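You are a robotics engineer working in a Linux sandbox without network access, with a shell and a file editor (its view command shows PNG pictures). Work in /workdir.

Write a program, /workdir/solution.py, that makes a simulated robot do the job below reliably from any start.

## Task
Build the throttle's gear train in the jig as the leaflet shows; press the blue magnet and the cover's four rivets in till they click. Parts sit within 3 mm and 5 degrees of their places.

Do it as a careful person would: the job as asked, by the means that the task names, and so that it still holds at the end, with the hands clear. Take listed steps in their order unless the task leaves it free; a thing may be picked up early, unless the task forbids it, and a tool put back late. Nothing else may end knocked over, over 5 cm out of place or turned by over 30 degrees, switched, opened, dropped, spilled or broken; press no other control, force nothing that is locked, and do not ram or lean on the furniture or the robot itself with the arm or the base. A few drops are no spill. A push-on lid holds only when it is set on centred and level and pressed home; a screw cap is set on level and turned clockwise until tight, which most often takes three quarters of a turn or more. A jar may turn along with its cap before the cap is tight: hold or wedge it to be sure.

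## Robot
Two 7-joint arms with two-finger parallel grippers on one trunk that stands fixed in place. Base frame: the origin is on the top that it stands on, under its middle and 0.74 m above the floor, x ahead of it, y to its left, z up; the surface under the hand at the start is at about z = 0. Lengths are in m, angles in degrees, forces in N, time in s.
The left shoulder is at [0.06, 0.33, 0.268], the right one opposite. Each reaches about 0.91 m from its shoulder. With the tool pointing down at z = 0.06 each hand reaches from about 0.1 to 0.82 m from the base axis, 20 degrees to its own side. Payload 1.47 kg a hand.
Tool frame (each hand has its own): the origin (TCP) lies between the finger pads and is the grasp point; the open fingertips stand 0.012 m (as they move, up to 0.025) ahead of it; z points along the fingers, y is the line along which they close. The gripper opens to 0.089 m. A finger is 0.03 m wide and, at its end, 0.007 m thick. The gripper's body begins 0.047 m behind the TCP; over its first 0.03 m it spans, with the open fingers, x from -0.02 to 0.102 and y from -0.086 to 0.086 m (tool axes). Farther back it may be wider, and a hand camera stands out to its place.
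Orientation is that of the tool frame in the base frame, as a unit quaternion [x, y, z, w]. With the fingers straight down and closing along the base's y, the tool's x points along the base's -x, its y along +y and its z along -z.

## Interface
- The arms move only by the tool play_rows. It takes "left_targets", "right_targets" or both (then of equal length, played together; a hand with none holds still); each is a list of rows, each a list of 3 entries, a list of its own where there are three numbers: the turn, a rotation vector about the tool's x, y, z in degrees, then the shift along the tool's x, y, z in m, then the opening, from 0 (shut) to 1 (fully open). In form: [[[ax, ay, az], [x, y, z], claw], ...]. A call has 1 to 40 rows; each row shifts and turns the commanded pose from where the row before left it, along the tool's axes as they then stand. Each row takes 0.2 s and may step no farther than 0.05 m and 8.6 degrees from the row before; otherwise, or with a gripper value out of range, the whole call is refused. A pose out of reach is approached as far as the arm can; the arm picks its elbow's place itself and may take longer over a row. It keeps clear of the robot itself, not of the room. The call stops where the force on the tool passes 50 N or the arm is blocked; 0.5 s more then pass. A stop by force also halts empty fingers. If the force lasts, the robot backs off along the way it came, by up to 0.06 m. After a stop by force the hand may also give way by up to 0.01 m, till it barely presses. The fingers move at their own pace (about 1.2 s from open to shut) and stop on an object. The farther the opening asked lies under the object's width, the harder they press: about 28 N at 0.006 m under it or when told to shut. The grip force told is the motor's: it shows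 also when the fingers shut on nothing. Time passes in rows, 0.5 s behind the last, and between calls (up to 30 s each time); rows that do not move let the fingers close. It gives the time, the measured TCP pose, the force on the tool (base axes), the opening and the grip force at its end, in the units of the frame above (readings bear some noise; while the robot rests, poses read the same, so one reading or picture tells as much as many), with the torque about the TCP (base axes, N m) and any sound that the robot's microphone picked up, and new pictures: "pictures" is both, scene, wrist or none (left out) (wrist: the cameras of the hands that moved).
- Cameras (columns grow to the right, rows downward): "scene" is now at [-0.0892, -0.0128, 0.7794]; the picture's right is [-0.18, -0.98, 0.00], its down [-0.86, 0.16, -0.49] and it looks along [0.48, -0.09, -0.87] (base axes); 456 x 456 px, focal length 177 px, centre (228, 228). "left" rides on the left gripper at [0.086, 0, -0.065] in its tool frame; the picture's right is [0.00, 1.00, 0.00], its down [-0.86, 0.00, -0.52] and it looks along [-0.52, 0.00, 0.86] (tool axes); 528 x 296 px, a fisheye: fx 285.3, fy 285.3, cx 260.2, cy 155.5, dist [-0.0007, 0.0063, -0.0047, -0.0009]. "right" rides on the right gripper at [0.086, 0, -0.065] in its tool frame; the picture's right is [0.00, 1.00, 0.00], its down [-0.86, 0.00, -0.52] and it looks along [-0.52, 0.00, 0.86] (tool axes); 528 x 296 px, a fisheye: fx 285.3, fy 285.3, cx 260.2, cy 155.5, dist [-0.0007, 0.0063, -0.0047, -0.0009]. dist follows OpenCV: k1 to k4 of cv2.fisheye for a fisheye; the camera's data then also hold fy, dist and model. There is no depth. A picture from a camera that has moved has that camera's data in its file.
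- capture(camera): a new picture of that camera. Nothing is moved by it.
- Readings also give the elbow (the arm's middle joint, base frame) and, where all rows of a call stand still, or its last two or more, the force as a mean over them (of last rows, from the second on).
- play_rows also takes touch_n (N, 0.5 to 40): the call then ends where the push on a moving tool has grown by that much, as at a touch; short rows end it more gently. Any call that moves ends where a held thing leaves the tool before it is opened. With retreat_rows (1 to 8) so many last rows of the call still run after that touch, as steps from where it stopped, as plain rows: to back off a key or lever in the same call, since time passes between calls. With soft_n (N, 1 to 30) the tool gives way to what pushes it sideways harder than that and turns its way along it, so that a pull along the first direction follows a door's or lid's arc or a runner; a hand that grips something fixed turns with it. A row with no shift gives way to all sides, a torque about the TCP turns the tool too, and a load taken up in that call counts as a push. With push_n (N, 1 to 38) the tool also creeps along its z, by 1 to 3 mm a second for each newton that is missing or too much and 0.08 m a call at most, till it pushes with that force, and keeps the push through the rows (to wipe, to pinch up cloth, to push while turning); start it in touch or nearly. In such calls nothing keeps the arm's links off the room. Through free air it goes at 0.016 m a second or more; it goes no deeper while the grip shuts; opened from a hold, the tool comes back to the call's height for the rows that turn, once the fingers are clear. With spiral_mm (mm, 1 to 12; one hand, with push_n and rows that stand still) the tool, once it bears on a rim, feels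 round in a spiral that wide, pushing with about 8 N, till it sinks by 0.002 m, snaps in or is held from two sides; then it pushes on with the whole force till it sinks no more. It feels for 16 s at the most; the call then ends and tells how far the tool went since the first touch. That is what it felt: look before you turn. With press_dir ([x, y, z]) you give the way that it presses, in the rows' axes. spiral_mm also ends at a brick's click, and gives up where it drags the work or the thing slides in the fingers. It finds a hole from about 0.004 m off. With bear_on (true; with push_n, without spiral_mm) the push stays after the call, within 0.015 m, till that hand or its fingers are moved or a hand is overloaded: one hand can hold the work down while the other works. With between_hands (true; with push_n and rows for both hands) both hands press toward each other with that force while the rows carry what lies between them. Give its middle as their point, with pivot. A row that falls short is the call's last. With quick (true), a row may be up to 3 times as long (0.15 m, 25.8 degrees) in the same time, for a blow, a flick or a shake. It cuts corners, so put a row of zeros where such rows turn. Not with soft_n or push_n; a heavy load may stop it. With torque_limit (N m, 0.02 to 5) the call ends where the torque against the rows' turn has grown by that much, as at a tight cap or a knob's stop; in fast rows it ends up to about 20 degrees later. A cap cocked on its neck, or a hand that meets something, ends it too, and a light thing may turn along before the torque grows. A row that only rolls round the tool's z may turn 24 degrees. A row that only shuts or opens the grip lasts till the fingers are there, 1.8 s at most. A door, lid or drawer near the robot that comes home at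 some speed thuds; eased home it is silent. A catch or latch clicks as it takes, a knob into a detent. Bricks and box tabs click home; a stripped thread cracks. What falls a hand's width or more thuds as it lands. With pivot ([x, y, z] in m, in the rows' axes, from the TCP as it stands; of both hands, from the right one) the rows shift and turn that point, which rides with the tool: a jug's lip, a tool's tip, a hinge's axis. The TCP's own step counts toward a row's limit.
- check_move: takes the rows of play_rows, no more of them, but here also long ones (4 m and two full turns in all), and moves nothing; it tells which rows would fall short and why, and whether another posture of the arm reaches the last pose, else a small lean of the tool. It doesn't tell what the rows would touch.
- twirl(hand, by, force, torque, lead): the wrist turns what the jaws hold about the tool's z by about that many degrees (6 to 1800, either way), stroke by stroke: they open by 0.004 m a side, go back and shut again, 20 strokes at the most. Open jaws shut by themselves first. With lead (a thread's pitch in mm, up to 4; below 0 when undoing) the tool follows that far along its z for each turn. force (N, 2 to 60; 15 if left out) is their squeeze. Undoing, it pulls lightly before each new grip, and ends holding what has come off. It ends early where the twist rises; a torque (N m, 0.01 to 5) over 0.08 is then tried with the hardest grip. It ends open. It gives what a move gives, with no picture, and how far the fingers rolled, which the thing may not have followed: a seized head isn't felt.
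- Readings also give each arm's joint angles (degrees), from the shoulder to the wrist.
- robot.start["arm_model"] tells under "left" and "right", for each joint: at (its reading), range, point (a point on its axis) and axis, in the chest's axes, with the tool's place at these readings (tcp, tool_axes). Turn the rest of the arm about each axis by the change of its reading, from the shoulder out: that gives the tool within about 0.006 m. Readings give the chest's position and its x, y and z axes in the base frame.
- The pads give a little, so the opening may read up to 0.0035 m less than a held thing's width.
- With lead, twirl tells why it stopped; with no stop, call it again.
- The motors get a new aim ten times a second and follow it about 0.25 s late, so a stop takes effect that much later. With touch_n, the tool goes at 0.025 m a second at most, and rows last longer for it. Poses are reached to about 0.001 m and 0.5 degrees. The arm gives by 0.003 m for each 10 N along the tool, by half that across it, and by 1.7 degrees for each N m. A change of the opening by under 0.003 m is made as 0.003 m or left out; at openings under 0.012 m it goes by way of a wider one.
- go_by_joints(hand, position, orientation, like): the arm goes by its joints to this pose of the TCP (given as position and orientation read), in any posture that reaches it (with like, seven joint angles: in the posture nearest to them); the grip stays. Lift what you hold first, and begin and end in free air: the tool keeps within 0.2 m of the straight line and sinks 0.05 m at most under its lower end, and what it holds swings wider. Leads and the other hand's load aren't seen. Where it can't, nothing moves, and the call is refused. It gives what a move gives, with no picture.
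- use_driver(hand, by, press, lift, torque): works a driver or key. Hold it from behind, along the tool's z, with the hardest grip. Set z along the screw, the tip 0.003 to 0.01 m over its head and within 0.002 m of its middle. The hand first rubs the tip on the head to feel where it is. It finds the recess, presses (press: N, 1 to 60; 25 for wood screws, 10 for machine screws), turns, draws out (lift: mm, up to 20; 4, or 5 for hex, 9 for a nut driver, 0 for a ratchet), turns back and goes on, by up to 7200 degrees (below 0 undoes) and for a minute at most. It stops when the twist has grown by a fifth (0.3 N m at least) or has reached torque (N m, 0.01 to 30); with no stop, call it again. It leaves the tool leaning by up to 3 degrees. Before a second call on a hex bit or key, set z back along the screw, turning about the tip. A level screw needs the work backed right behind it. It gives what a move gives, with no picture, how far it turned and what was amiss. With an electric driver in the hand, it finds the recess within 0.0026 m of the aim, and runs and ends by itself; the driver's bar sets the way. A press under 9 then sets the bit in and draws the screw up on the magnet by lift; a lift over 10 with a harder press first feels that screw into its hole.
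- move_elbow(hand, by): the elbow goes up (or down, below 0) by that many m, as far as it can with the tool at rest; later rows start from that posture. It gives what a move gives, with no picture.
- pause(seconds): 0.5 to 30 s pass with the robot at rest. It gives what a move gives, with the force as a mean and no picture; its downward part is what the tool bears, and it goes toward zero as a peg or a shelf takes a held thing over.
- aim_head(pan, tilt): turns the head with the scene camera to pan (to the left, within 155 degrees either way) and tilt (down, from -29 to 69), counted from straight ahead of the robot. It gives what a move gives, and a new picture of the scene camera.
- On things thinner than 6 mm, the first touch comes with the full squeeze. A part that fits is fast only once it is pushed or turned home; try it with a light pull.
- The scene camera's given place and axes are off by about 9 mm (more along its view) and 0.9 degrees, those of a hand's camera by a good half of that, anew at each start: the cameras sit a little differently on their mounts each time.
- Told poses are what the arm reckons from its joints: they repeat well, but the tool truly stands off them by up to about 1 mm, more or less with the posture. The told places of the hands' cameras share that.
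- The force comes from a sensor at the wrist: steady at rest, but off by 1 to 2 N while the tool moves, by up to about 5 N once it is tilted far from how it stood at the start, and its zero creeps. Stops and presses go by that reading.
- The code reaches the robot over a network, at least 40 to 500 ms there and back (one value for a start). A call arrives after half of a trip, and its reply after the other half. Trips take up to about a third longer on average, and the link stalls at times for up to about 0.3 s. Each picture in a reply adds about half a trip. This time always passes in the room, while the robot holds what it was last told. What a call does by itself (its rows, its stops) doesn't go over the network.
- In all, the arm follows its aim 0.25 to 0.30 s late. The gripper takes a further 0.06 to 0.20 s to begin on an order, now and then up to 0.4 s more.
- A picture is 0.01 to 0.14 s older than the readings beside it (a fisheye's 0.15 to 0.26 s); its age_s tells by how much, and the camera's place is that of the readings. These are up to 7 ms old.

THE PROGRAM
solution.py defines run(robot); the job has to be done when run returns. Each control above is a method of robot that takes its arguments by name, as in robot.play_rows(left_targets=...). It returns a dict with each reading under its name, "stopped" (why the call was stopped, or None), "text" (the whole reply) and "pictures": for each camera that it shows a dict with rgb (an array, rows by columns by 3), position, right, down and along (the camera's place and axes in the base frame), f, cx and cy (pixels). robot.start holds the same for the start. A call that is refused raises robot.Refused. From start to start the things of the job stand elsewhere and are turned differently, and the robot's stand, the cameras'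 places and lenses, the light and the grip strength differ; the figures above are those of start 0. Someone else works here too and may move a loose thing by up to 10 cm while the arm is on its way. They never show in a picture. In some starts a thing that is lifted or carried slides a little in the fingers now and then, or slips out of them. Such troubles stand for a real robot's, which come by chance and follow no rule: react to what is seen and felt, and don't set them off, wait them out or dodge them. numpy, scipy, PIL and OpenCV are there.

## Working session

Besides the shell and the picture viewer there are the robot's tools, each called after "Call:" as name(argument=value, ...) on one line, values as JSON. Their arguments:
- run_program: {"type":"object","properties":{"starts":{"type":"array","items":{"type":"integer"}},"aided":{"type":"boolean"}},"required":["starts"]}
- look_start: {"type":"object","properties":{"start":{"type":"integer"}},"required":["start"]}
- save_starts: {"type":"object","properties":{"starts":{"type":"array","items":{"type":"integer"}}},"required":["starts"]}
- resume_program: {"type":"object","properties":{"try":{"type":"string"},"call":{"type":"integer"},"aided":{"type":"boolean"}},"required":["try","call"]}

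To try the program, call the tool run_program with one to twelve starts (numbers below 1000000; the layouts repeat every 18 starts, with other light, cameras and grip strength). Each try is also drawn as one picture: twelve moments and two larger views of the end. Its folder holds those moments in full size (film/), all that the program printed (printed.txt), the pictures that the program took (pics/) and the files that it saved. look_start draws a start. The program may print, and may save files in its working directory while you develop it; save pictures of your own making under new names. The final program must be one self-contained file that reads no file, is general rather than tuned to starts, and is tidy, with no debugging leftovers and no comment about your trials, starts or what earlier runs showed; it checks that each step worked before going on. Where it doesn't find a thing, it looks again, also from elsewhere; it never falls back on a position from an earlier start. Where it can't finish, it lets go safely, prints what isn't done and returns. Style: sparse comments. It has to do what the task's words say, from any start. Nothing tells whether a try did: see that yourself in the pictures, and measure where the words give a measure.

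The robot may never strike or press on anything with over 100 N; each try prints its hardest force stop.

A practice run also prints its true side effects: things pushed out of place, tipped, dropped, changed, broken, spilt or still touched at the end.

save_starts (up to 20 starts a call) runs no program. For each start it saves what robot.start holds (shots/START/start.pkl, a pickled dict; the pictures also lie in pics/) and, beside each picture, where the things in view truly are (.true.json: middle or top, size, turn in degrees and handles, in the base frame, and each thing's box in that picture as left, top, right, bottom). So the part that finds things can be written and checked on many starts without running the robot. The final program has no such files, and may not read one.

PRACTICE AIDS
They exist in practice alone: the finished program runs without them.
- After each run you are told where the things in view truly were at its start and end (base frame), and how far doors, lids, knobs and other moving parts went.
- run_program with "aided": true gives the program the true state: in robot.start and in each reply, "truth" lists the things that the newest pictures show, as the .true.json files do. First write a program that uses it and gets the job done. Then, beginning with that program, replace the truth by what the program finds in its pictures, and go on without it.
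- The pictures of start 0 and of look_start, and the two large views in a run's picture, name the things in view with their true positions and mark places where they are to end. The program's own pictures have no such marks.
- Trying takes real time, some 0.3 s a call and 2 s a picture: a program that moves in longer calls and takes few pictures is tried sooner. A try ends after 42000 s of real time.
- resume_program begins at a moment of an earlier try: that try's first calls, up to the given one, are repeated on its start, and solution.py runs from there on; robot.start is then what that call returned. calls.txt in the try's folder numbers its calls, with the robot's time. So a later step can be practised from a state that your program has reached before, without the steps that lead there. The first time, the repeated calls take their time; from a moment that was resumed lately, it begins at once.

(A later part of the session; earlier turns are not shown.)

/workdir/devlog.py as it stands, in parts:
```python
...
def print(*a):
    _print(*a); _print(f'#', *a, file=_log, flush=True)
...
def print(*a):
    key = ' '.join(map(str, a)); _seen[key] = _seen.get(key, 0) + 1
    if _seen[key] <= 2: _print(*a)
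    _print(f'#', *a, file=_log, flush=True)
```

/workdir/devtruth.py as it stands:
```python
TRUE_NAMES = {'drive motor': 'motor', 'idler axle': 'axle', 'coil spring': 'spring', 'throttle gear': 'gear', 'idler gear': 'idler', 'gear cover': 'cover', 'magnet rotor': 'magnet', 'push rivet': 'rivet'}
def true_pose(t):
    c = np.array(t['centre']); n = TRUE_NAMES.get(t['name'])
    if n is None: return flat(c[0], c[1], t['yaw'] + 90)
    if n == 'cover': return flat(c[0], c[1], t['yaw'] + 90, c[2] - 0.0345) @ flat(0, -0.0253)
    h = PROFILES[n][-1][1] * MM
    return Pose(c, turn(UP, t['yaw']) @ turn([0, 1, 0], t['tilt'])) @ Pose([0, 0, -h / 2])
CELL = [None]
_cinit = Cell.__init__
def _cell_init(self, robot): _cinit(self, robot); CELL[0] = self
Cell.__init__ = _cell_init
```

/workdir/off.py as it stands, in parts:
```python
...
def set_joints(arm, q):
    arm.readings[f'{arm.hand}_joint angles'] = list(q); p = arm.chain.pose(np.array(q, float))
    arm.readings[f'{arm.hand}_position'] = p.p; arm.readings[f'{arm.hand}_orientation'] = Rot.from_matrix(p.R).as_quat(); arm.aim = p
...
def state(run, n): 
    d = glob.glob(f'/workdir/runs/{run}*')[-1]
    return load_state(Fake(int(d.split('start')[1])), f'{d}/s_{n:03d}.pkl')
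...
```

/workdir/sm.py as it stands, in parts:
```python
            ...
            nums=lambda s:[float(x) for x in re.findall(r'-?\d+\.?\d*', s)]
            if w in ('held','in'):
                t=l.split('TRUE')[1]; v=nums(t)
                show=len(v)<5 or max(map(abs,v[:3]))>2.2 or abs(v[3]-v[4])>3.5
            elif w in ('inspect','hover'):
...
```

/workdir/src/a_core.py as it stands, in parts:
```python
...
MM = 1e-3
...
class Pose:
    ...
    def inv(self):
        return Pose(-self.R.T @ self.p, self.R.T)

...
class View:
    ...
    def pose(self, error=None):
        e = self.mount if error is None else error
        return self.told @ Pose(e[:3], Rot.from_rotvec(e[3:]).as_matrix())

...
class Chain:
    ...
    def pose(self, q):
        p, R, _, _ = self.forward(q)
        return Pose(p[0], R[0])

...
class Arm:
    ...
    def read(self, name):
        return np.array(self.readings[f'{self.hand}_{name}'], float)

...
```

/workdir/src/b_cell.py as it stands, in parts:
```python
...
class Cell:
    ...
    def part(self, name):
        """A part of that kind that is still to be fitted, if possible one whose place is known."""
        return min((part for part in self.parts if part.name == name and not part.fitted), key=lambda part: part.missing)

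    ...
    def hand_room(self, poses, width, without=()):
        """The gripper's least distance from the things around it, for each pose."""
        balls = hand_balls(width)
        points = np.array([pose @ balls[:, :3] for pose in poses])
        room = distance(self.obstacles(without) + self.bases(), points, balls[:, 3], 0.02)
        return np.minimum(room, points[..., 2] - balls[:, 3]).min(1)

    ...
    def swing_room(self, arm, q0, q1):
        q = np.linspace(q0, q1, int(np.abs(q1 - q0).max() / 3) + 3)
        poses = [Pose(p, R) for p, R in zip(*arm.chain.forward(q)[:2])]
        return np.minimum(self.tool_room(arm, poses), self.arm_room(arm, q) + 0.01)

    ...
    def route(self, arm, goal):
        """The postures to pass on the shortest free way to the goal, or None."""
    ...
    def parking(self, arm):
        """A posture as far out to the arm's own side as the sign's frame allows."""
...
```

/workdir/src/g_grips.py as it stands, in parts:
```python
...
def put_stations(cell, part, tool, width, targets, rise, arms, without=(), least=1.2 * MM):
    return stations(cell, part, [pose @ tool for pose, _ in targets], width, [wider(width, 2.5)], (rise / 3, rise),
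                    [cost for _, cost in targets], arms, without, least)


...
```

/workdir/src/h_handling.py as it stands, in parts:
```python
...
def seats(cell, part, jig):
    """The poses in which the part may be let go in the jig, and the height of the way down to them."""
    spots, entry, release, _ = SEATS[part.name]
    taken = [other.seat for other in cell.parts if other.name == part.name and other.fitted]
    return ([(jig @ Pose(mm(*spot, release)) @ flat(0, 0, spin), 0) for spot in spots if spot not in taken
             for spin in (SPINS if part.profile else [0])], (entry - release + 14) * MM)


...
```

Call:
run_program(starts=[0,7,8,11,14,16], aided=true)

```text
start 0: the program ran to its end; ended at 854 s after 477 calls; force stops 2, the hardest at 70 N; side effects: none; picture: runs/024_start0/film.png
truly, at the start (base frame, m): drive motor middle [0.489, -0.106, 0.032], turned -82.0 degrees; idler axle middle [0.4, 0.295, 0.029], turned -90.0 degrees; coil spring middle [0.324, 0.11, 0.006], turned -151.0 degrees; throttle gear middle [0.245, 0.247, 0.008], turned 172.0 degrees; idler gear middle [0.444, 0.235, 0.014], turned 157.0 degrees; gear cover middle [0.434, -0.424, 0.035], turned 62.0 degrees; magnet rotor middle [0.273, 0.084, 0.007], turned 11.0 degrees; push rivet middle [0.182, 0.087, 0.007], turned 28.0 degrees; push rivet middle [0.456, 0.09, 0.007], turned 145.0 degrees; push rivet middle [0.336, -0.191, 0.007], turned -77.0 degrees; push rivet middle [0.461, -0.224, 0.007], turned -100.0 degrees; gear train leaflet middle [0.657, -0.057, 0.133], turned -86.0 degrees
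truly, at the end (base frame, m): gear cover middle [0.36, -0.027, 0.113], turned -90.0 degrees; push rivet middle [0.412, -0.053, 0.102], turned -118.0 degrees; push rivet middle [0.308, -0.053, 0.102], turned 135.0 degrees; push rivet middle [0.403, 0.009, 0.102], turned 0.0 degrees; push rivet middle [0.317, 0.009, 0.102], turned -178.0 degrees
idler: the fingers met something
rivet: the arm did not get there
rivet: the rivet is not standing in its place
rivet: the rivet is not standing in its place

start 7: the program crashed; ended at 1496 s after 580 calls; force stops 0; side effects: none; picture: runs/024_start7/film.png
truly, at the start (base frame, m): drive motor middle [0.37, 0.241, 0.032], turned 112.0 degrees; idler axle middle [0.3, 0.295, 0.029], turned -90.0 degrees; coil spring middle [0.172, 0.094, 0.006], turned 149.0 degrees; throttle gear middle [0.078, 0.209, 0.008], turned -13.0 degrees; idler gear middle [0.188, 0.01, 0.014], turned -167.0 degrees; gear cover middle [0.383, -0.376, 0.035], turned -87.0 degrees; magnet rotor middle [0.114, -0.048, 0.007], turned 162.0 degrees; push rivet middle [0.187, -0.038, 0.007], turned 155.0 degrees; push rivet middle [0.348, -0.133, 0.007], turned 19.0 degrees; push rivet middle [0.343, -0.194, 0.007], turned -35.0 degrees; push rivet middle [0.422, -0.116, 0.007], turned 64.0 degrees; gear train leaflet middle [0.562, -0.029, 0.133], turned -90.0 degrees
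truly, at the end (base frame, m): gear cover middle [0.26, -0.027, 0.113], turned -90.0 degrees; push rivet middle [0.187, -0.038, 0.007], turned 155.0 degrees; push rivet middle [0.303, 0.009, 0.102], turned 7.0 degrees; push rivet middle [0.312, -0.053, 0.102], turned 45.0 degrees; push rivet middle [0.212, 0.15, 0.007], turned -90.0 degrees; gear train leaflet middle [0.562, -0.029, 0.133], turned -90.0 degrees
survey: no place to look from
cover: the fingers met something
Traceback (most recent call last):
  File "solution.py", line 1920, in run
    fit_part(cell, name)
    ~~~~~~~~^^^^^^^^^^^^
  File "solution.py", line 1910, in fit_part
    raise Trouble(f'the {name} is not in its place')
<run_path>.Trouble: the rivet is not in its place

start 8: the program crashed; ended at 237 s after 148 calls; force stops 0; side effects: none; picture: runs/024_start8/film.png
truly, at the start (base frame, m): drive motor middle [0.253, 0.206, 0.032], turned 175.0 degrees; idler axle middle [0.3, 0.395, 0.029], turned -90.0 degrees; coil spring middle [0.388, 0.26, 0.006], turned 99.0 degrees; throttle gear middle [0.169, 0.272, 0.008], turned 138.0 degrees; idler gear middle [0.141, 0.146, 0.014], turned -136.0 degrees; gear cover middle [0.278, -0.255, 0.035], turned 75.0 degrees; magnet rotor middle [0.417, 0.196, 0.007], turned 120.0 degrees; push rivet middle [0.25, -0.078, 0.007], turned -111.0 degrees; push rivet middle [0.404, -0.194, 0.007], turned 105.0 degrees; push rivet middle [0.25, -0.142, 0.007], turned -76.0 degrees; push rivet middle [0.38, -0.09, 0.007], turned -42.0 degrees; gear train leaflet middle [0.56, 0.03, 0.133], turned -85.0 degrees
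truly, at the end (base frame, m): drive motor middle [0.26, 0.109, 0.074], turned 179.0 degrees; coil spring middle [0.26, 0.046, 0.084], turned 135.0 degrees; throttle gear middle [0.17, 0.273, 0.008], turned 138.0 degrees; idler gear middle [0.141, 0.146, 0.014], turned -136.0 degrees; gear cover middle [0.278, -0.255, 0.035], turned 75.0 degrees; magnet rotor middle [0.417, 0.196, 0.007], turned 120.0 degrees; push rivet middle [0.25, -0.078, 0.007], turned -111.0 degrees; push rivet middle [0.404, -0.194, 0.007], turned 105.0 degrees; push rivet middle [0.25, -0.142, 0.007], turned -76.0 degrees; push rivet middle [0.38, -0.09, 0.007], turned -42.0 degrees; gear train leaflet middle [0.56, 0.03, 0.133], turned -85.0 degrees
survey: no place to look from
gear: the gear was not gripped as meant
gear: the gear was not gripped as meant
gear: no place to look from
gear: no place to look from
Traceback (most recent call last):
  File "solution.py", line 1920, in run
    fit_part(cell, name)
    ~~~~~~~~^^^^^^^^^^^^
  File "solution.py", line 1910, in fit_part
    raise Trouble(f'the {name} is not in its place')
<run_path>.Trouble: the gear is not in its place

start 11: the program crashed; ended at 316 s after 190 calls; force stops 0; side effects: none; picture: runs/024_start11/film.png
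truly, at the start (base frame, m): drive motor middle [0.433, 0.512, 0.032], turned -178.0 degrees; idler axle middle [0.3, 0.445, 0.029], turned -90.0 degrees; coil spring middle [0.398, 0.033, 0.006], turned -105.0 degrees; throttle gear middle [0.166, 0.317, 0.008], turned -149.0 degrees; idler gear middle [0.199, 0.259, 0.014], turned -102.0 degrees; gear cover middle [0.21, -0.294, 0.035], turned 154.0 degrees; magnet rotor middle [0.404, 0.178, 0.007], turned 170.0 degrees; push rivet middle [0.374, 0.105, 0.007], turned 144.0 degrees; push rivet middle [0.389, -0.095, 0.007], turned 76.0 degrees; push rivet middle [0.151, 0.168, 0.007], turned -165.0 degrees; push rivet middle [0.292, -0.096, 0.007], turned -17.0 degrees; gear train leaflet middle [0.559, 0.035, 0.133], turned -90.0 degrees
truly, at the end (base frame, m): drive motor middle [0.26, 0.159, 0.074], turned 124.0 degrees; coil spring middle [0.259, 0.097, 0.084], turned 151.0 degrees; throttle gear middle [0.166, 0.318, 0.008], turned -150.0 degrees; idler gear middle [0.199, 0.259, 0.014], turned -102.0 degrees; gear cover middle [0.21, -0.294, 0.035], turned 154.0 degrees; magnet rotor middle [0.404, 0.178, 0.007], turned 170.0 degrees; push rivet middle [0.374, 0.105, 0.007], turned 144.0 degrees; push rivet middle [0.389, -0.095, 0.007], turned 76.0 degrees; push rivet middle [0.151, 0.168, 0.007], turned -165.0 degrees; push rivet middle [0.292, -0.096, 0.007], turned -17.0 degrees
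gear: a pose is out of reach
gear: a pose is out of reach
gear: a move was refused: it found no way there; nothing moved
gear: the gear was not gripped as meant
gear: no place to look from
gear: no place to look from
Traceback (most recent call last):
  File "solution.py", line 1920, in run
    fit_part(cell, name)
    ~~~~~~~~^^^^^^^^^^^^
  File "solution.py", line 1910, in fit_part
    raise Trouble(f'the {name} is not in its place')
<run_path>.Trouble: the gear is not in its place

start 14: the program crashed; ended at 991 s after 439 calls; force stops 0; side effects: none; picture: runs/024_start14/film.png
truly, at the start (base frame, m): drive motor middle [0.359, -0.004, 0.032], turned 33.0 degrees; idler axle middle [0.4, 0.195, 0.029], turned -90.0 degrees; coil spring middle [0.408, 0.31, 0.006], turned 121.0 degrees; throttle gear middle [0.319, 0.189, 0.008], turned -177.0 degrees; idler gear middle [0.24, 0.208, 0.014], turned -74.0 degrees; gear cover middle [0.418, -0.425, 0.035], turned 179.0 degrees; magnet rotor middle [0.211, -0.191, 0.007], turned 5.0 degrees; push rivet middle [0.303, -0.506, 0.007], turned 104.0 degrees; push rivet middle [0.442, -0.29, 0.007], turned -111.0 degrees; push rivet middle [0.246, -0.34, 0.007], turned -72.0 degrees; push rivet middle [0.437, -0.209, 0.01], turned -18.0 degrees; gear train leaflet middle [0.641, -0.232, 0.133], turned -91.0 degrees
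truly, at the end (base frame, m): gear cover middle [0.36, -0.127, 0.113], turned -90.0 degrees; push rivet middle [0.508, 0.062, 0.007], turned 150.0 degrees; push rivet middle [0.238, 0.12, 0.007], turned 89.0 degrees; push rivet middle [0.246, -0.34, 0.007], turned -72.0 degrees; push rivet middle [0.243, 0.03, 0.007], turned 90.0 degrees
rivet: the rivet is not between the fingers
Traceback (most recent call last):
  File "solution.py", line 1920, in run
    fit_part(cell, name)
    ~~~~~~~~^^^^^^^^^^^^
  File "solution.py", line 1910, in fit_part
    raise Trouble(f'the {name} is not in its place')
<run_path>.Trouble: the rivet is not in its place

start 16: the program ran to its end; ended at 889 s after 472 calls; force stops 0; side effects: none; picture: runs/024_start16/film.png
truly, at the start (base frame, m): drive motor middle [0.158, 0.219, 0.032], turned 10.0 degrees; idler axle middle [0.4, 0.345, 0.029], turned -90.0 degrees; coil spring middle [0.524, 0.17, 0.006], turned -48.0 degrees; throttle gear middle [0.317, 0.232, 0.008], turned -44.0 degrees; idler gear middle [0.285, -0.013, 0.014], turned -86.0 degrees; gear cover middle [0.456, -0.134, 0.035], turned -147.0 degrees; magnet rotor middle [0.227, -0.232, 0.007], turned -5.0 degrees; push rivet middle [0.518, 0.088, 0.007], turned 143.0 degrees; push rivet middle [0.498, 0.004, 0.007], turned -169.0 degrees; push rivet middle [0.144, -0.101, 0.007], turned -100.0 degrees; push rivet middle [0.226, 0.019, 0.007], turned -6.0 degrees; gear train leaflet middle [0.676, -0.06, 0.133], turned -93.0 degrees
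truly, at the end (base frame, m): gear cover middle [0.36, 0.023, 0.113], turned -90.0 degrees; push rivet middle [0.317, 0.059, 0.102], turned 136.0 degrees; push rivet middle [0.308, -0.003, 0.102], turned -150.0 degrees; push rivet middle [0.412, -0.003, 0.102], turned 79.0 degrees; push rivet middle [0.403, 0.059, 0.102], turned 37.0 degrees
gear: the gear was not gripped as meant
rivet: the rivet is not standing in its place
rivet: the rivet is not standing in its place
```

```bash
cd /workdir && python3 - <<'E'
import re
s=open('sm.py').read()
s=s.replace("if w in ('held','in'):","if w=='racked': show='-v' in sys.argv or 'err' not in l or max(map(abs,nums(l.split('err')[1])[:2]))>2.5\n            elif w in ('held','in','gripped'):")
s=s.replace("show=len(v)<5 or max(map(abs,v[:3]))>2.2 or abs(v[3]-v[4])>3.5","show=len(v)<5 or max(map(abs,v[:3]))>2.2 or abs(v[3]-v[4])>3.5 or (w!='in' and max(map(abs,nums(l.split('[')[1].split(']')[0])))>2.2)")
open('sm.py','w').write(s)
E
python3 sm.py 024 | cut -c1-160
```

```text
== 024_start0
175 # inspect idler 0.67 err [-2.8  1.3 -0.5] tilt 0/42 yaw 11/157.0
181 # hover idler 0.87 0.62 [4.92 1.15 0.  ] err [ 2.2  2.5 -0.5] tilt 0/42 yaw 11/157.0
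183 # idler: the fingers met something
190 # hover idler 0.63 0.41 [-5.35 -0.22 -0.  ] err [-5.9  1.8  0.6] tilt 42/42 yaw -6/156.0
196 # gripped v_196_see_gripped idler 0.36 0.12 [ 6.1  0.  -5.4] TRUE [ 3.5  0.2 -2.1] tilt 41/42
200 # held v_200_insert idler 0.43 0.29 [-0.6  0.   4.7] 5.5 TRUE [ 4.5  0.4 -1.7] tilt 0/0
205 # in TRUE [ 4.   0.7 -2.5] tilt 1/1
245 # rivet: the arm did not get there
269 # held v_269_insert rivet 0.98 0.7 [-8.1  0.  10. ] 0.3 TRUE [-0.4  0.2  0.1] tilt 0/0
274 # in TRUE [ -7.   -0.2 -11.8] tilt 13/0
275 275 t502.9 c56 r469 r grip<let_go<insert<fit_part 1  p [275. ...  g 0.0  heard: thud | stops so far: 1, the hardest at 70 N
284 # rivet: the rivet is not standing in its place
303 # held v_303_insert rivet 1.0 0.81 [ 2.9 -0.  -1.9] 0.0 TRUE [-0.   0.3  0.3] tilt 1/0
307 # in TRUE [-2.6 -0.6  2. ] tilt 1/1
338 # held v_338_insert rivet 0.96 0.69 [-6.9  0.   9.5] 0.0 TRUE [ 1.1  0.7 -0.1] tilt 0/0
345 # in TRUE [  3.2  -0.5 -10.5] tilt 7/3
355 # rivet: the rivet is not standing in its place
377 # aslant [-22.  39.   0.]
421 # held v_421_insert rivet 0.49 0.72 [-11.8   0.    9. ] 0.7 TRUE [-0.6  0.2 -0.8] tilt 1/0
458 # held v_458_insert rivet 0.69 0.72 [-2.4 -0.   3.6] 1.0 TRUE [0.2 0.3 0.5] tilt 0/0
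   end 477
== 024_start7
43 # survey: no place to look from
131 # gripped v_131_see_gripped gear 0.93 0.94 [-2.3 -0.   1.3] TRUE [ 1.  -0.  -0.5] tilt 0/0
134 # held v_134_insert gear 0.94 0.91 [ 0.5 -0.   0.8] 0.0 TRUE [ 3.4  0.5 -2.2] tilt 0/0
138 # in TRUE [ 3.2  0.  -2. ] tilt 0/1
192 # gripped v_192_see_gripped idler 0.58 0.24 [-5.4  0.  -0. ] TRUE [-1.5  0.2 -0.5] tilt 0/0
210 # hover cover 0.78 0.96 [-29.56  -4.32   0.  ] err [24.5 -3.7 -0.5] tilt 0/0 yaw 10/-86.0
212 # cover: the fingers met something
250 # held v_250_insert rivet 0.46 0.71 [-14.5   0.   13.2] 0.9 TRUE [-0.4 -0.1 -0.1] tilt 0/0
274 # relay rivet 90 right (14, 7) 8.9 (array([0.2 , 0.15, 0.01]), np.float64(5.4))
306 # held v_306_insert rivet 0.53 0.71 [-8.7  0.   6.8] 1.2 TRUE [-0.2 -0.1 -0.4] tilt 1/0
340 # relay rivet 90 left (14, 4) 5.7 (array([0.2 , 0.15, 0.01]), np.float64(6.4))
372 # relay rivet 90 left (14, 4) 5.0 (array([0.2 , 0.15, 0.01]), np.float64(6.3))
     (x7)
576 # held v_576_lay rivet 0.94 0.69 [0.2 0.  0.4] 0.0 TRUE [ 2.3  0.3 -1.3] tilt 90/90
   end 580
== 024_start8
33 # survey: no place to look from
111 # held v_111_insert spring 0.9 0.79 [ 0.  -0.   0.2] 0.0 TRUE [ 2.5 -0.1 -0.4] tilt 0/0
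115 # in TRUE [ 2.5 -0.4 -0.5] tilt 0/0
130 # gripped v_130_see_gripped gear 0.9 0.9 [-4.9 -0.   2.8] TRUE [ 2.5 -0.2 -1.5] tilt 0/0
132 # gear: the gear was not gripped as meant
139 # hover gear 0.93 1.0 [-1.98  0.64  0.  ] err [-3.8  2.  -0. ] tilt 0/0 yaw 0/138.0
143 # gripped v_143_see_gripped gear 0.73 0.96 [-18.1  -0.   18.2] TRUE [ 3.  -0.1 -3.1] tilt 0/0
145 # gear: the gear was not gripped as meant
145 # gear: no place to look from
   end 145
== 024_start11
138 # gear: a pose is out of reach
     (x2)
158 # hover gear 0.91 1.0 [-6.29  1.34  0.  ] err [-4.6  2.2  0. ] tilt 0/0 yaw 5/-149.0
162 # gear: a pose is out of reach
172 # gear: a move was refused: it found no way there; nothing moved
182 # gripped v_182_see_gripped gear 0.85 0.99 [-13.9   0.   14. ] TRUE [ 1.7  0.5 -1.7] tilt 0/0
184 # gear: the gear was not gripped as meant
184 # gear: no place to look from
   end 184
== 024_start14
109 # gripped v_109_see_gripped spring 0.89 0.82 [ 0.7 -0.  -0. ] TRUE [ 2.5  0.1 -0. ] tilt 0/0
113 # held v_113_insert spring 0.91 0.82 [ 0.  -0.   0.9] 0.0 TRUE [ 3.6 -0.5 -0.1] tilt 0/0
231 # relay rivet 90 right (14, 6) 5.8 (array([0.5 , 0.05, 0.01]), np.float64(5.1))
256 # relay rivet 90 left (14, 4) 5.3 (array([0.23, 0.12, 0.01]), np.float64(5.3))
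265 # rivet: the rivet is not between the fingers
279 # relay rivet 90 right (14, 8) 8.3 (array([0.23, 0.12, 0.01]), np.float64(5.0))
287 # gripped v_287_see_gripped rivet 0.97 0.75 [-2.3  0.   1.4] TRUE [-0.2  0.   0.2] tilt 90/90
307 # relay rivet 90 right (14, 7) 7.3 (array([0.23, 0.03, 0.01]), np.float64(5.1))
314 # gripped v_314_see_gripped rivet 0.86 0.65 [-2.9 -0.   0.2] TRUE [ 1.3 -0.5  0.9] tilt 111/110
314 # aslant [45.  0.  0.]
319 # held v_319_lay rivet 0.95 0.69 [ 0.2 -0.   2. ] 0.0 TRUE [ 4.3 -0.1  0. ] tilt 91/90
333 # relay rivet 90 right (14, 2) 6.1 (array([0.23, 0.03, 0.01]), np.float64(5.0))
343 # held v_343_lay rivet 0.95 0.7 [-11.   -0.   10.6] 0.0 TRUE [-1.8  0.2 -0.4] tilt 90/90
357 # relay rivet 90 left (14, 4) 5.3 (array([0.23, 0.03, 0.01]), np.float64(5.0))
364 # hover rivet 0.95 1.0 [-1.91  0.52  0.  ] err [-2.9  0.6 -0. ] tilt 90/90 yaw 0/90.0
368 # gripped v_368_see_gripped rivet 0.93 0.61 [-1.4  0.   0.8] TRUE [ 2.5 -0.4 -1.5] tilt 90/90
389 # relay rivet 90 left (14, 4) 5.3 (array([0.23, 0.03, 0.01]), np.float64(5.0))
     (x2)
428 # hover rivet 0.94 1.0 [-2.53  0.14 -0.  ] err [-4.   0.3 -0. ] tilt 90/90 yaw 0/90.0
432 # gripped v_432_see_gripped rivet 0.93 0.59 [ 0.6  0.  -0.4] TRUE [ 3.5 -0.8 -2. ] tilt 90/90
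435 # held v_435_lay rivet 0.94 0.62 [0.1 0.  0.2] 0.0 TRUE [ 3.1 -0.1 -1.9] tilt 90/90
   end 439
== 024_start16
64 # held v_064_insert motor 0.28 0.88 [-2.3 -0.   8.8] 0.0 TRUE [ 1.5  0.2 -0.5] tilt 0/0
79 # gripped v_079_see_gripped axle 0.77 0.08 [-2.3  0.  -0. ] TRUE [ 0.1 -0.2  0. ] tilt 1/0
83 # held v_083_insert axle 0.13 0.01 [ 0.  -0.   6.6] 0.0 TRUE [-0.1 -0.6 -0.1] tilt 0/0
117 # in TRUE [ 1.2  0.2 -2.7] tilt 0/0
128 # hover gear 0.67 1.0 [-15.12  33.86   0.  ] err [  6.  -13.3   0. ] tilt 0/0 yaw -1/-41.0
132 # gripped v_132_see_gripped gear 0.75 0.54 [-14.1  -0.    0. ] TRUE [-13.7  -0.6   0. ] tilt 0/0
134 # gear: the gear was not gripped as meant
206 # aslant [-39. -22.   0.]
212 # held v_212_insert idler 0.66 0.08 [ 2.3  0.  -1.3] 0.0 TRUE [0.3 0.1 1. ] tilt 0/0
262 # held v_262_insert rivet 0.53 0.69 [-8.1 -0.   6.1] 0.9 TRUE [-1.6  0.3 -0.3] tilt 0/0
301 # held v_301_insert rivet 0.65 0.71 [-3.1  0.   4.6] 1.2 TRUE [-0.  -0.   0.4] tilt 0/0
341 # held v_341_insert rivet 0.7 0.72 [-9.  -0.   8.4] 0.8 TRUE [ 0.5 -0.9  0. ] tilt 0/0
344 # in TRUE [ 8.1 -0.3 -9. ] tilt 1/0
345 345 t669.9 c62 r574 r grip<let_go<insert<fit_part 1  p [276. ...  g 0.0  heard: thud
353 # rivet: the rivet is not standing in its place
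370 # held v_370_insert rivet 0.95 0.67 [-7.6  0.   8.4] 0.6 TRUE [-0.9 -0.4  0.1] tilt 1/0
376 # in TRUE [ 7.2 -0.1 -8.9] tilt 2/0
377 377 t724.2 c66 r625 r grip<let_go<insert<fit_part 1  p [284. ...  g 0.1  heard: thud
386 # rivet: the rivet is not standing in its place
405 # gripped v_405_see_gripped rivet 0.96 0.6 [ 1.6  0.  -1. ] TRUE [ 1.  -0.3 -0.5] tilt 81/76
410 # held v_410_insert rivet 0.99 0.81 [ 3.7  0.  -1.2] 0.0 TRUE [ 1.3  0.3 -1.3] tilt 5/0
413 # in TRUE [-2.5  0.3  0.4] tilt 4/0
445 # held v_445_insert rivet 0.64 0.75 [-9.5  0.  11.2] 0.8 TRUE [0.2 0.4 1.6] tilt 1/0
   end 469
```

```bash
cd /workdir && awk '/STATE 2[0-9][0-9] rivet/{c++} c>=1' runs/024_start0/log.txt | head -22 | cut -c1-260; grep -n "50 N\|passed\|stopped" runs/024_start0/log.txt | cut -c1-300 | head
```

```text
# STATE 232 rivet
233 t431.1 c48 r405 r swing_to<follow<travel<look_at   p [336.4, -204.5, 141.6] F [-0.2, -0.1, -0.1] w 24.4 g 0.1 J[ 19 -29  -1 160  14  46 -81] 
234 t432.4 c48 r405 r swing_to<follow<travel<look_at   p [335.7, -204.6, 86.5] F [-0.3, -0.2, -0.1] w 24.4 g 0.1 J[ 22 -20  -2 164  18  33 -86] 
235 t432.4 c48 r406 r look<look<look_at<inspect   p [335.7, -204.6, 86.5] F [-0.3, -0.2, -0.1] w 24.4 g None  taken
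236 t436.6 c48 r408 r swing_to<follow<travel<look_at   p [348.7, -197.7, 86.8] F [0.2, -0.1, 0.0] w 24.4 g 0.1 J[ 19 -11   2 154  11  43  43] 
237 t436.6 c48 r409 r look<look<look_at<inspect   p [348.7, -197.7, 86.8] F [0.2, -0.1, 0.0] w 24.4 g None  taken
# inspect rivet 0.95 err [ 0.4 -0.5 -0. ] tilt 90/90 yaw 104/-77.0
# plan right (14, 6) 11.2 [-21.1   0.   31.5] 26
238 t440.9 c50 r413 r swing_to<follow<travel<take   p [331.8, -173.1, 73.8] F [-0.2, -0.1, -0.1] w 24.4 g 0.1 J[ 28 -13   2 160   1  33 106] 
239 t440.9 c50 r413 r look<look<take<fetch   p [331.8, -173.1, 73.8] F [-0.2, -0.1, -0.1] w 24.4 g None  taken
# hover rivet 0.97 1.0 [-0.25  0.21  0.  ] err [ 0.1 -0.3 -0. ] tilt 90/90 yaw 104/-77.0
240 t442.3 c50 r414 r line<settle<take<fetch 1  p [331.7, -172.8, 63.2] F [0.0, -0.1, 0.4] w 24.4 g 0.0  
241 t444.9 c50 r415 r line<take<fetch<fit_part 9 {'touch_n': 6} p [332.3, -172.8, 28.4] F [0.0, -0.2, 0.1] w 24.4 g 0.0  
242 t446.5 c50 r416 r grip<take<fetch<fit_part 1  p [332.1, -172.9, 28.3] F [0.1, -0.3, 0.2] w 14.0 g 17.4  
243 t446.5 c50 r417 r look<look<see_gripped<take   p [332.1, -172.9, 28.3] F [0.1, -0.3, 0.2] w 14.0 g None  taken
# gripped v_243_see_gripped rivet 0.96 0.79 [-0.7 -0.  -0. ] TRUE [-0.3  0.3 -0. ] tilt 90/90
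244 t448.7 c50 r418 r line<lift<take<fetch 5  p [331.8, -173.4, 73.3] F [-0.1, -0.1, 0.1] w 14.0 g 17.7  
245 t452.9 c51 r423 r swing_to<follow<travel<carry   p [313.9, -192.1, 108.8] F [1.8, -1.0, 1.0] w 14.0 g 17.0 J[ 37   7  -1 131 -10  79 -11] stops so far: 1, the hardest at 70 N | stopped (right hand): the force on the tool passed its limit at 70 N (the readi
# rivet: the arm did not get there
246 t454.7 c51 r425 r line<recover<fit_part<run 5  p [313.3, -191.2, 153.3] F [0.3, 0.3, 1.0] w 14.0 g 16.5  stops so far: 1, the hardest at 70 N
# STATE 246 rivet
247 t456.5 c51 r426 r swing_to<follow<travel<carry   p [313.4, -191.0, 208.4] F [0.2, 0.4, 0.8] w 14.0 g 17.1 J[ 37  -2   0 124 -10  96 -14] stops so far: 1, the hardest at 70 N
68:61 t122.0 c28 r132 r line<insert<fit_part<run 26 {'touch_n': 4} p [360.5, 8.8, 109.4] F [-0.1, -0.1, -0.1] w 30.0 g 23.9  stopped in row 26 (right hand): the force on the tool changed by as much as was asked; the commanded pose now lies on the row's line, as far along as the tool got
99:82 t158.0 c30 r161 l line<insert<fit_part<run 21 {'touch_n': 4} p [360.5, -16.0, 122.0] F [0.7, -0.3, 0.7] w 5.6 g 26.5  stopped in row 19 (left hand): the force on the tool changed by as much as was asked; the commanded pose now lies on the row's line, as far along as the tool got
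110:90 t169.7 c30 r168 l line<press<fit_part<run 16 {'touch_n': 4} p [360.7, -16.0, 142.3] F [-0.2, 0.3, 1.0] w 0.0 g 21.9  stopped in row 16 (left hand): the force on the tool changed by as much as was asked; the commanded pose now lies on the row's line, as far along as the tool got
139:109 t202.1 c33 r199 l line<insert<fit_part<run 32 {'touch_n': 4} p [359.8, -51.9, 105.5] F [-0.4, 0.2, 0.6] w 32.0 g 22.4  stopped in row 30 (left hand): the force on the tool changed by as much as was asked; the commanded pose now lies on the row's line, as far along as the tool got
174:134 t246.3 c36 r236 r line<insert<fit_part<run 24 {'touch_n': 4} p [359.7, -52.8, 124.0] F [0.1, -0.5, 0.3] w 19.6 g 22.0  stopped in row 22 (right hand): the force on the tool changed by as much as was asked; the commanded pose now lies on the row's line, as far along as the tool got
207:157 t278.2 c39 r265 r line<insert<fit_part<run 13 {'touch_n': 4} p [359.4, -52.8, 141.9] F [-0.2, -0.2, -0.2] w 19.6 g 27.9  stopped in row 7 (right hand): the force on the tool changed by as much as was asked; the commanded pose now lies on the row's line, as far along as the tool got
209:158 t281.3 c39 r268 r insert<fit_part<run<<module> 3 {'push_n': 8, 'spiral_mm': 5, 'press_dir': [-0.0, 0.0, 1.0]} p [359.1, -52.8, 135.6] F [-0.2, -0.1, -0.2] w 19.6 g 28.1  the right tool went since the first touch: [-0.0002, -0.0001, -0.001] | heard: snap | stopped in row 3 (right hand): it sa
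220:166 t292.3 c39 r276 r line<press<fit_part<run 16 {'touch_n': 4} p [359.9, -53.7, 144.2] F [-0.2, -0.5, 0.8] w 0.0 g 21.7  stopped in row 15 (right hand): the force on the tool changed by as much as was asked; the commanded pose now lies on the row's line, as far along as the tool got
244:183 t325.3 c41 r301 l line<take<fetch<fit_part 9 {'touch_n': 6} p [440.1, 237.8, 51.3] F [-0.5, 0.2, 0.2] w 26.0 g 0.0  stopped in row 9 (left hand): the force on the tool changed by as much as was asked; the commanded pose now lies on the row's line, as far along as the tool got
271:202 t354.1 c44 r330 l line<insert<fit_part<run 29 {'touch_n': 4} p [360.1, -16.1, 161.0] F [-0.5, 0.5, 0.8] w 14.4 g 20.6  stopped in row 9 (left hand): the force on the tool changed by as much as was asked; the commanded pose now lies on the row's line, as far along as the tool got
```

```bash
cd /workdir && awk '/STATE .* gear/{c++} c>=1' runs/024_start11/log.txt | cut -c1-200 | grep -v "look<look" | head -70
```

```text
# STATE 126 gear
127 t226.7 c29 r224 l swing_to<follow<travel<look_at   p [186.3, 283.6, 167.3] F [0.3, 0.2, 0.4] w 36.0 g 0.1 J[ -6 -55  43 162  13  90 132] 
128 t227.9 c29 r224 l swing_to<follow<travel<look_at   p [185.6, 283.9, 77.6] F [0.3, 0.1, 0.5] w 36.0 g 0.1 J[  0 -37  46 170  12  67 145] 
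130 t231.9 c29 r227 l swing_to<follow<travel<look_at   p [196.5, 318.4, 82.7] F [0.1, 0.1, 0.5] w 36.0 g 0.1 J[  4 -38  -1 174   1  66   2] 
# inspect gear 0.97 err [1.5 1.  0. ] tilt 0/0 yaw 5/-149.0
# plan left (19, 2) 4.2 [-1.1  0.  37.8] 31
132 t233.8 c30 r230 l grip<take<fetch<fit_part 1  p [196.4, 318.4, 82.6] F [0.2, 0.1, 0.6] w 30.9 g 0.0  
133 t234.8 c30 r230 l swing_to<follow<travel<take   p [168.2, 318.0, 82.5] F [0.3, 0.2, 0.4] w 30.9 g 0.1 J[  7 -34   1 172   0  71  -1] 
# hover gear 0.97 1.0 [-0.9  1.   0. ] err [0.6 2.1 0. ] tilt 0/0 yaw 5/-149.0
135 t235.8 c30 r232 l line<settle<take<fetch 1  p [168.0, 317.9, 77.8] F [0.0, -0.1, 0.5] w 30.9 g 0.1  left hand out of reach, approached as far as the arm can: row 1 (row 1: the arm would meet the r
136 t236.7 c30 r232 l line<settle<take<fetch 1  p [167.9, 317.9, 77.9] F [0.0, -0.1, 0.5] w 30.9 g 0.0  left hand out of reach, approached as far as the arm can: row 1 (row 1: the arm would meet the r
137 t237.5 c30 r233 l line<settle<take<fetch 1  p [167.7, 318.0, 76.8] F [0.1, 0.0, 0.6] w 30.9 g 0.1  left hand out of reach, approached as far as the arm can: row 1 (row 1: the arm would meet the ro
138 t238.3 c30 r233 l line<settle<take<fetch 1  p [167.8, 317.9, 76.9] F [0.0, 0.1, 0.5] w 30.9 g 0.1  left hand out of reach, approached as far as the arm can: row 1 (row 1: the arm would meet the ro
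# gear: a pose is out of reach
# STATE 138 gear
139 t242.2 c30 r235 l swing_to<follow<travel<look_at   p [186.8, 284.2, 77.5] F [0.0, 0.3, 0.5] w 30.9 g 0.0 J[ -1 -37  46 170  13  67 144] 
141 t246.1 c30 r238 l swing_to<follow<travel<look_at   p [197.5, 318.6, 82.8] F [0.2, -0.1, 0.1] w 30.9 g 0.1 J[  4 -38  -1 174   1  65   3] 
# inspect gear 0.97 err [1.4 0.9 0. ] tilt 0/0 yaw 1/-149.0
# plan left (19, 3) 4.4 [-7.2  0.  37.2] 31
143 t248.7 c32 r242 l swing_to<follow<travel<take   p [175.1, 316.7, 81.8] F [0.1, -0.1, 0.2] w 30.9 g 0.0 J[  8 -11   3 160  -2  76  -2] 
# hover gear 0.93 1.0 [-3.17  1.52  0.  ] err [-1.8  2.5  0. ] tilt 0/0 yaw 2/-149.0
145 t249.7 c32 r243 l line<settle<take<fetch 1  p [172.9, 317.5, 75.9] F [0.1, -0.1, 0.3] w 30.9 g 0.1  left hand out of reach, approached as far as the arm can: row 1 (row 1: the arm would meet the r
146 t250.6 c32 r244 l line<settle<take<fetch 1  p [171.6, 317.4, 74.9] F [0.2, 0.0, 0.1] w 30.9 g 0.0  left hand out of reach, approached as far as the arm can: row 1 (row 1: the arm would meet the ro
147 t251.4 c32 r244 l line<settle<take<fetch 1  p [171.8, 317.4, 75.0] F [0.3, -0.1, 0.2] w 30.9 g 0.1  
148 t252.3 c32 r245 l line<settle<take<fetch 1  p [171.7, 317.4, 75.0] F [0.2, 0.0, 0.2] w 30.9 g 0.1  
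# gear: a pose is out of reach
# STATE 148 gear
149 t256.1 c32 r247 l swing_to<follow<travel<look_at   p [184.1, 285.0, 77.8] F [0.1, 0.0, 0.5] w 30.9 g 0.1 J[  0 -37  45 171  13  67 144] 
151 t260.0 c32 r250 l swing_to<follow<travel<look_at   p [194.8, 319.1, 82.3] F [0.2, -0.2, 0.3] w 30.9 g 0.0 J[  3 -39  -1 174   1  66   3] 
# inspect gear 0.96 err [1.7 0.8 0. ] tilt 0/0 yaw 5/-149.0
# plan right (19, 3) 5.4 [-7.2  0.  37.2] 31
153 t263.8 c33 r254 r grip<take<fetch<fit_part 1  p [195.2, -563.9, 347.9] F [0.1, 0.0, 0.0] w 31.3 g 0.1  
154 t266.0 c33 r255 l swing_to<follow<park<travel   p [194.6, 564.4, 348.1] F [0.1, -0.1, 0.1] w 30.9 g 0.1 J[-58 -40  -1 132  -1  89   1] 
155 t268.0 c34 r257 r swing_to<follow<travel<take   p [419.0, -348.4, 290.4] F [0.0, -0.1, 0.2] w 31.3 g 0.0 J[-22 -24  19 129   2  75  11] 
156 t270.3 c34 r258 r swing_to<follow<travel<take   p [318.2, 18.0, 214.8] F [0.2, 0.2, 0.2] w 31.3 g 0.1 J[ 11  -8  40 126   6  60  20] 
157 t272.4 c34 r259 r swing_to<follow<travel<take   p [174.1, 314.1, 82.0] F [0.0, 0.4, 1.8] w 31.3 g 0.0 J[36 56 45 85 12 49 82] 
# hover gear 0.91 1.0 [-6.29  1.34  0.  ] err [-4.6  2.2  0. ] tilt 0/0 yaw 5/-149.0
159 t274.2 c34 r261 r line<settle<take<fetch 1  p [173.7, 315.0, 82.2] F [0.4, 0.3, 2.0] w 31.3 g 0.1  right hand out of reach, approached as far as the arm can: row 1 (row 1: the arm would meet the r
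160 t275.0 c34 r262 r line<settle<take<fetch 1  p [173.8, 314.9, 82.1] F [0.4, 0.0, 1.8] w 31.3 g 0.1  right hand out of reach, approached as far as the arm can: row 1 (row 1: the arm would meet the r
161 t275.9 c34 r262 r line<settle<take<fetch 1  p [173.9, 314.9, 82.1] F [0.4, 0.3, 1.8] w 31.3 g 0.0  right hand out of reach, approached as far as the arm can: row 1 (row 1: the arm would meet the r
162 t276.7 c34 r262 r line<settle<take<fetch 1  p [173.9, 314.9, 82.1] F [0.3, 0.3, 1.8] w 31.3 g 0.1  right hand out of reach, approached as far as the arm can: row 1 (row 1: the arm would meet the r
# gear: a pose is out of reach
163 t278.4 c34 r263 r line<recover<fit_part<run 5  p [174.5, 314.7, 128.2] F [0.8, 0.5, 2.1] w 31.3 g 0.1  
# STATE 163 gear
164 t281.2 c34 r265 r swing_to<follow<park<travel   p [317.2, 18.2, 215.0] F [-0.2, 0.3, 0.2] w 31.3 g 0.1 J[ 13  -8  39 126   6  61  20] 
165 t283.5 c34 r266 r swing_to<follow<park<travel   p [419.1, -349.6, 290.5] F [-0.1, 0.2, 0.1] w 31.3 g 0.1 J[-22 -24  19 128   2  75  11] 
166 t285.0 c34 r267 r swing_to<follow<park<travel   p [194.2, -562.1, 348.2] F [0.1, 0.2, 0.0] w 31.3 g 0.1 J[-58 -41  -1 132  -1  89   1] 
167 t288.6 c34 r269 l swing_to<follow<travel<look_at   p [180.8, 284.8, 78.1] F [0.2, 0.3, 0.6] w 30.9 g 0.2 J[  1 -38  45 171  13  68 144] 
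169 t292.6 c34 r272 l swing_to<follow<travel<look_at   p [192.0, 319.4, 82.3] F [0.0, -0.1, 0.5] w 30.9 g 0.1 J[  4 -40  -1 175   1  66   2] 
# inspect gear 0.97 err [1.6 1.  0. ] tilt 0/0 yaw -3/-149.0
# plan left (19, 2) 6.2 [-1.1  0.  37.8] 31
REFUSED go_by_joints it found no way there; nothing moved [4.465296159374333, -33.16125376276587, 0.018958663483374494, 172.12920210859363, 1.028228475726678, 71.0270629324054, 1.3393183462621607]
171 t295.1 c36 r276 l swing_to<swing_to<follow<travel   p [180.8, 317.9, 81.8] F [0.0, 0.1, 0.4] w 30.9 g 0.2 J[  4 -37   0 174   1  68   2] 
REFUSED go_by_joints it found no way there; nothing moved [4.465296159374333, -33.16125376276587, 0.018958663483374494, 172.12920210859363, 1.028228475726678, 71.0270629324054, 1.3393183462621607]
172 t296.0 c36 r276 l swing_to<swing_to<swing_to<follow   p [174.8, 317.6, 82.7] F [0.0, 0.2, 0.6] w 30.9 g 0.1 J[  4 -36   0 173   1  70   2] 
REFUSED go_by_joints it found no way there; nothing moved [4.465296159374333, -33.16125376276587, 0.018958663483374494, 172.12920210859363, 1.028228475726678, 71.0270629324054, 1.3393183462621607]
# gear: a move was refused: it found no way there; nothing moved
# STATE 172 gear
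173 t299.9 c36 r278 l swing_to<follow<travel<look_at   p [187.7, 283.3, 77.6] F [0.2, 0.3, 0.4] w 30.9 g 0.1 J[ -1 -37  46 170  12  67 144] 
175 t303.8 c36 r281 l swing_to<follow<travel<look_at   p [198.4, 318.1, 82.2] F [0.0, -0.1, 0.4] w 30.9 g 0.0 J[  4 -38  -1 174   1  65   3] 
# inspect gear 0.97 err [1.5 1.  0. ] tilt 0/0 yaw 9/-149.0
# plan left (19, 3) 6.4 [-7.2  0.  37.2] 31
177 t306.7 c37 r285 l swing_to<follow<travel<take   p [174.5, 317.0, 81.6] F [0.1, 0.0, 0.1] w 30.9 g 0.0 J[  6 -11   0 160   0  76   0] 
# hover gear 0.93 1.0 [-3.75  0.95  0.  ] err [-2.3  2.   0. ] tilt 0/0 yaw 8/-149.0
179 t307.8 c37 r286 l line<settle<take<fetch 1  p [170.6, 317.8, 71.8] F [-0.1, 0.0, 0.3] w 30.9 g 0.0  
180 t310.2 c37 r288 l line<take<fetch<fit_part 9 {'touch_n': 6} p [171.3, 318.0, 37.7] F [0.0, 0.1, 0.4] w 30.9 g 0.0  
181 t311.6 c37 r289 l grip<take<fetch<fit_part 1  p [171.1, 318.0, 37.7] F [-0.2, 0.1, 0.4] w 19.0 g 20.8  
# gripped v_182_see_gripped gear 0.85 0.99 [-13.9   0.   14. ] TRUE [ 1.7  0.5 -1.7] tilt 0/0
183 t313.4 c38 r291 l grip<let_go<see_gripped<take 1  p [171.1, 318.0, 37.6] F [0.0, 0.1, 0.4] w 27.2 g 0.0  
184 t315.6 c38 r292 l line<let_go<see_gripped<take 5  p [170.7, 318.0, 83.1] F [0.0, 0.1, 0.4] w 27.2 g 0.0  
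```

```bash
cd /workdir && grep -E "^(245|247|248|249|25[0-9]) " runs/024_start0/log.txt | cut -c1-520 | head -8; grep -n "hardest at" runs/024_start0/log.txt | grep "passed its" | cut -c1-420; sed -n 245,246p runs/024_start0/calls.txt | cut -c1-400
```

```text
245 t452.9 c51 r423 r swing_to<follow<travel<carry   p [313.9, -192.1, 108.8] F [1.8, -1.0, 1.0] w 14.0 g 17.0 J[ 37   7  -1 131 -10  79 -11] stops so far: 1, the hardest at 70 N | stopped (right hand): the force on the tool passed its limit at 70 N (the readings are from after the stop); the commanded pose is now the measured one
247 t456.5 c51 r426 r swing_to<follow<travel<carry   p [313.4, -191.0, 208.4] F [0.2, 0.4, 0.8] w 14.0 g 17.1 J[ 37  -2   0 124 -10  96 -14] stops so far: 1, the hardest at 70 N
248 t458.8 c51 r428 r swing_to<follow<travel<carry   p [219.5, -15.8, 73.7] F [0.0, 0.0, 0.0] w 14.0 g 17.3 J[ 21  -8  44 152   9  34 -64] stops so far: 1, the hardest at 70 N
249 t458.8 c51 r429 r look<look<lay<fit_part   p [219.5, -15.8, 73.7] F [0.0, 0.0, 0.0] w 14.0 g None  taken
250 t460.2 c51 r430 r line<settle<lay<fit_part 1  p [219.6, -16.0, 43.5] F [-0.2, -0.1, -0.3] w 14.0 g 16.9  stops so far: 1, the hardest at 70 N
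251 t463.0 c51 r432 r line<lay<fit_part<run 9 {'touch_n': 4} p [220.1, -15.8, 28.4] F [-0.2, -0.3, 0.4] w 14.0 g 17.1  stops so far: 1, the hardest at 70 N | stopped in row 9 (right hand): the force on the tool changed by as much as was asked; the commanded pose now lies on the row's line, as far along as the tool got
252 t464.4 c51 r433 r grip<let_go<lay<fit_part 1  p [220.1, -15.8, 28.3] F [-0.1, -0.1, 0.1] w 18.8 g 0.1  stops so far: 1, the hardest at 70 N
253 t466.2 c51 r434 r line<let_go<lay<fit_part 5  p [219.7, -15.6, 73.4] F [0.3, 0.1, -0.1] w 18.8 g 0.0  stops so far: 1, the hardest at 70 N
334:245 t452.9 c51 r423 r swing_to<follow<travel<carry   p [313.9, -192.1, 108.8] F [1.8, -1.0, 1.0] w 14.0 g 17.0 J[ 37   7  -1 131 -10  79 -11] stops so far: 1, the hardest at 70 N | stopped (right hand): the force on the tool passed its limit at 70 N (the readings are from after the stop); the commanded pose is now the measured one
468:344 t639.8 c67 r606 r insert<fit_part<run<<module> 3 {'push_n': 8, 'spiral_mm': 5, 'press_dir': [1.0, -0.0, 0.01]} p [274.8, -61.7, 105.3] F [-1.3, 1.5, -0.7] w 13.6 g 18.1  the right tool went since the first touch: [-0.0015, -0.0001, -0.0259] | stops so far: 2, the hardest at 70 N | stopped in row 3 (right hand): the force on the tool passed its limit at 50 N (the readings are from after the stop); the commande
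245 452.9 s go_by_joints
246 454.7 s play_rows
```

```bash
cd /workdir && cat > t16.py <<'E'
from off import *
cell=state('024_start0',246); arm=cell.arms['right']; part=arm.held
set_joints(cell.arms['left'], cell.parking(cell.arms['left']))
arm.readings['right_gripper_width']=0.014
q0=np.array([28,-13,2,160,1,33,106.]); q1=np.array([37,7,-1,131,-10,79,-11.])
set_joints(arm,q0)
targets,rise=seats(cell,part,arm.jig)
found=put_stations(cell,part,part.grasp.inv(),part.width,targets,rise,[arm],least=-1.5*MM)
c,k,goal,op=found[arm]; print(goal.round(), cell.jig.inv()@targets[k][0].p/MM, arm.chain.pose(goal).p, arm.chain.pose(goal).axis)
r=cell.route(arm,goal); print([x.round() for x in r])
print((cell.swing_room(arm,q0,r[0])/MM).round())
for q in np.linspace(q0,r[0],11):
    p=arm.chain.pose(q); print(q.round(), p.p/MM, p.axis, p.R[:,0])
p=arm.chain.pose(q1); print('stop',p.p/MM,p.axis,p.R[:,0], cell.hand_room([p],0.014))
print([(x.name,(x.pose.p/MM).round()) for x in cell.parts if x.pose is not None])
E
python3 t16.py; ls runs/024_start0/film | head -20
```

```text
[  47.    8.   45.  168. -104.   94.   -8.] [-52.15  -0.    97.5 ] [ 0.29 -0.06  0.15] [ 0.97  0.26 -0.  ]
[array([ 46., -33.,  45., 172., -95.,  61., -28.]), array([  47.,    8.,   45.,  168., -104.,   94.,   -8.])]
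[20. 20. 20. 20. 20. 20. 20. 20. 20. 20. 20. 20. 20. 20. 20. 20. 20. 20. 20. 20. 20. 20. 20. 20. 20. 20. 20. 20. 20. 20. 20. 20. 20. 20. 20. 20. 20. 20. 20.
 20. 20. 20. 20. 20. 20. 20. 20.]
[ 28. -13.   2. 160.   1.  33. 106.] [ 331.14 -174.06   73.47] [-0.  0. -1.] [ 0.23 -0.97 -0.  ]
[ 30. -15.   6. 161.  -9.  36.  93.] [ 311.57 -170.11   74.41] [ 0.04 -0.11 -0.99] [ 0.64 -0.76  0.11]
[ 32. -17.  11. 162. -18.  39.  79.] [ 298.68 -170.64   77.49] [ 0.13 -0.22 -0.97] [ 0.91 -0.37  0.2 ]
[ 33. -19.  15. 164. -28.  41.  66.] [ 292.87 -172.66   83.72] [ 0.25 -0.3  -0.92] [0.97 0.1  0.23]
[ 35. -21.  19. 165. -37.  44.  53.] [ 293.4  -173.22   93.98] [ 0.4  -0.35 -0.85] [0.83 0.53 0.17]
[ 37. -23.  23. 166. -47.  47.  39.] [ 298.45 -169.71  108.86] [ 0.56 -0.35 -0.75] [0.55 0.83 0.02]
[ 39. -25.  28. 167. -57.  50.  26.] [ 305.32 -160.2   128.51] [ 0.71 -0.31 -0.63] [ 0.23  0.95 -0.21]
[ 41. -27.  32. 169. -66.  53.  12.] [ 310.78 -143.7   152.58] [ 0.85 -0.22 -0.48] [-0.05  0.87 -0.48]
[ 42. -29.  36. 170. -76.  55.  -1.] [ 311.43 -120.3   180.12] [ 0.94 -0.09 -0.33] [-0.2   0.64 -0.74]
[ 44. -31.  40. 171. -85.  58. -14.] [304.18 -91.15 209.66] [ 0.98  0.07 -0.16] [-0.18  0.32 -0.93]
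[ 46. -33.  45. 172. -95.  61. -28.] [286.59 -58.36 239.27] [ 0.97  0.26 -0.  ] [ 0.  0. -1.]
stop [ 317.5  -192.15  109.4 ] [-0.38 -0.49 -0.79] [ 0.48  0.62 -0.62] [0.]
[('cover', array([360., -53.,  78.])), ('gear', array([360., -53.,  90.])), ('idler', array([360., -15.,  86.])), ('magnet', array([360., -53., 106.])), ('spring', array([360., -51.,  78.])), ('motor', array([360.,   9.,  42.])), ('axle', array([360., -15.,  71.])), ('rivet', array([193.,  94.,   7.])), ('rivet', array([445.,  97.,   7.])), ('rivet', array([ 458., -238.,    7.]))]
00_0s.png
01_26s.png
02_70s.png
03_107s.png
04_153s.png
05_191s.png
06_269s.png
07_338s.png
08_487s.png
09_605s.png
10_789s.png
11_854s.png
```

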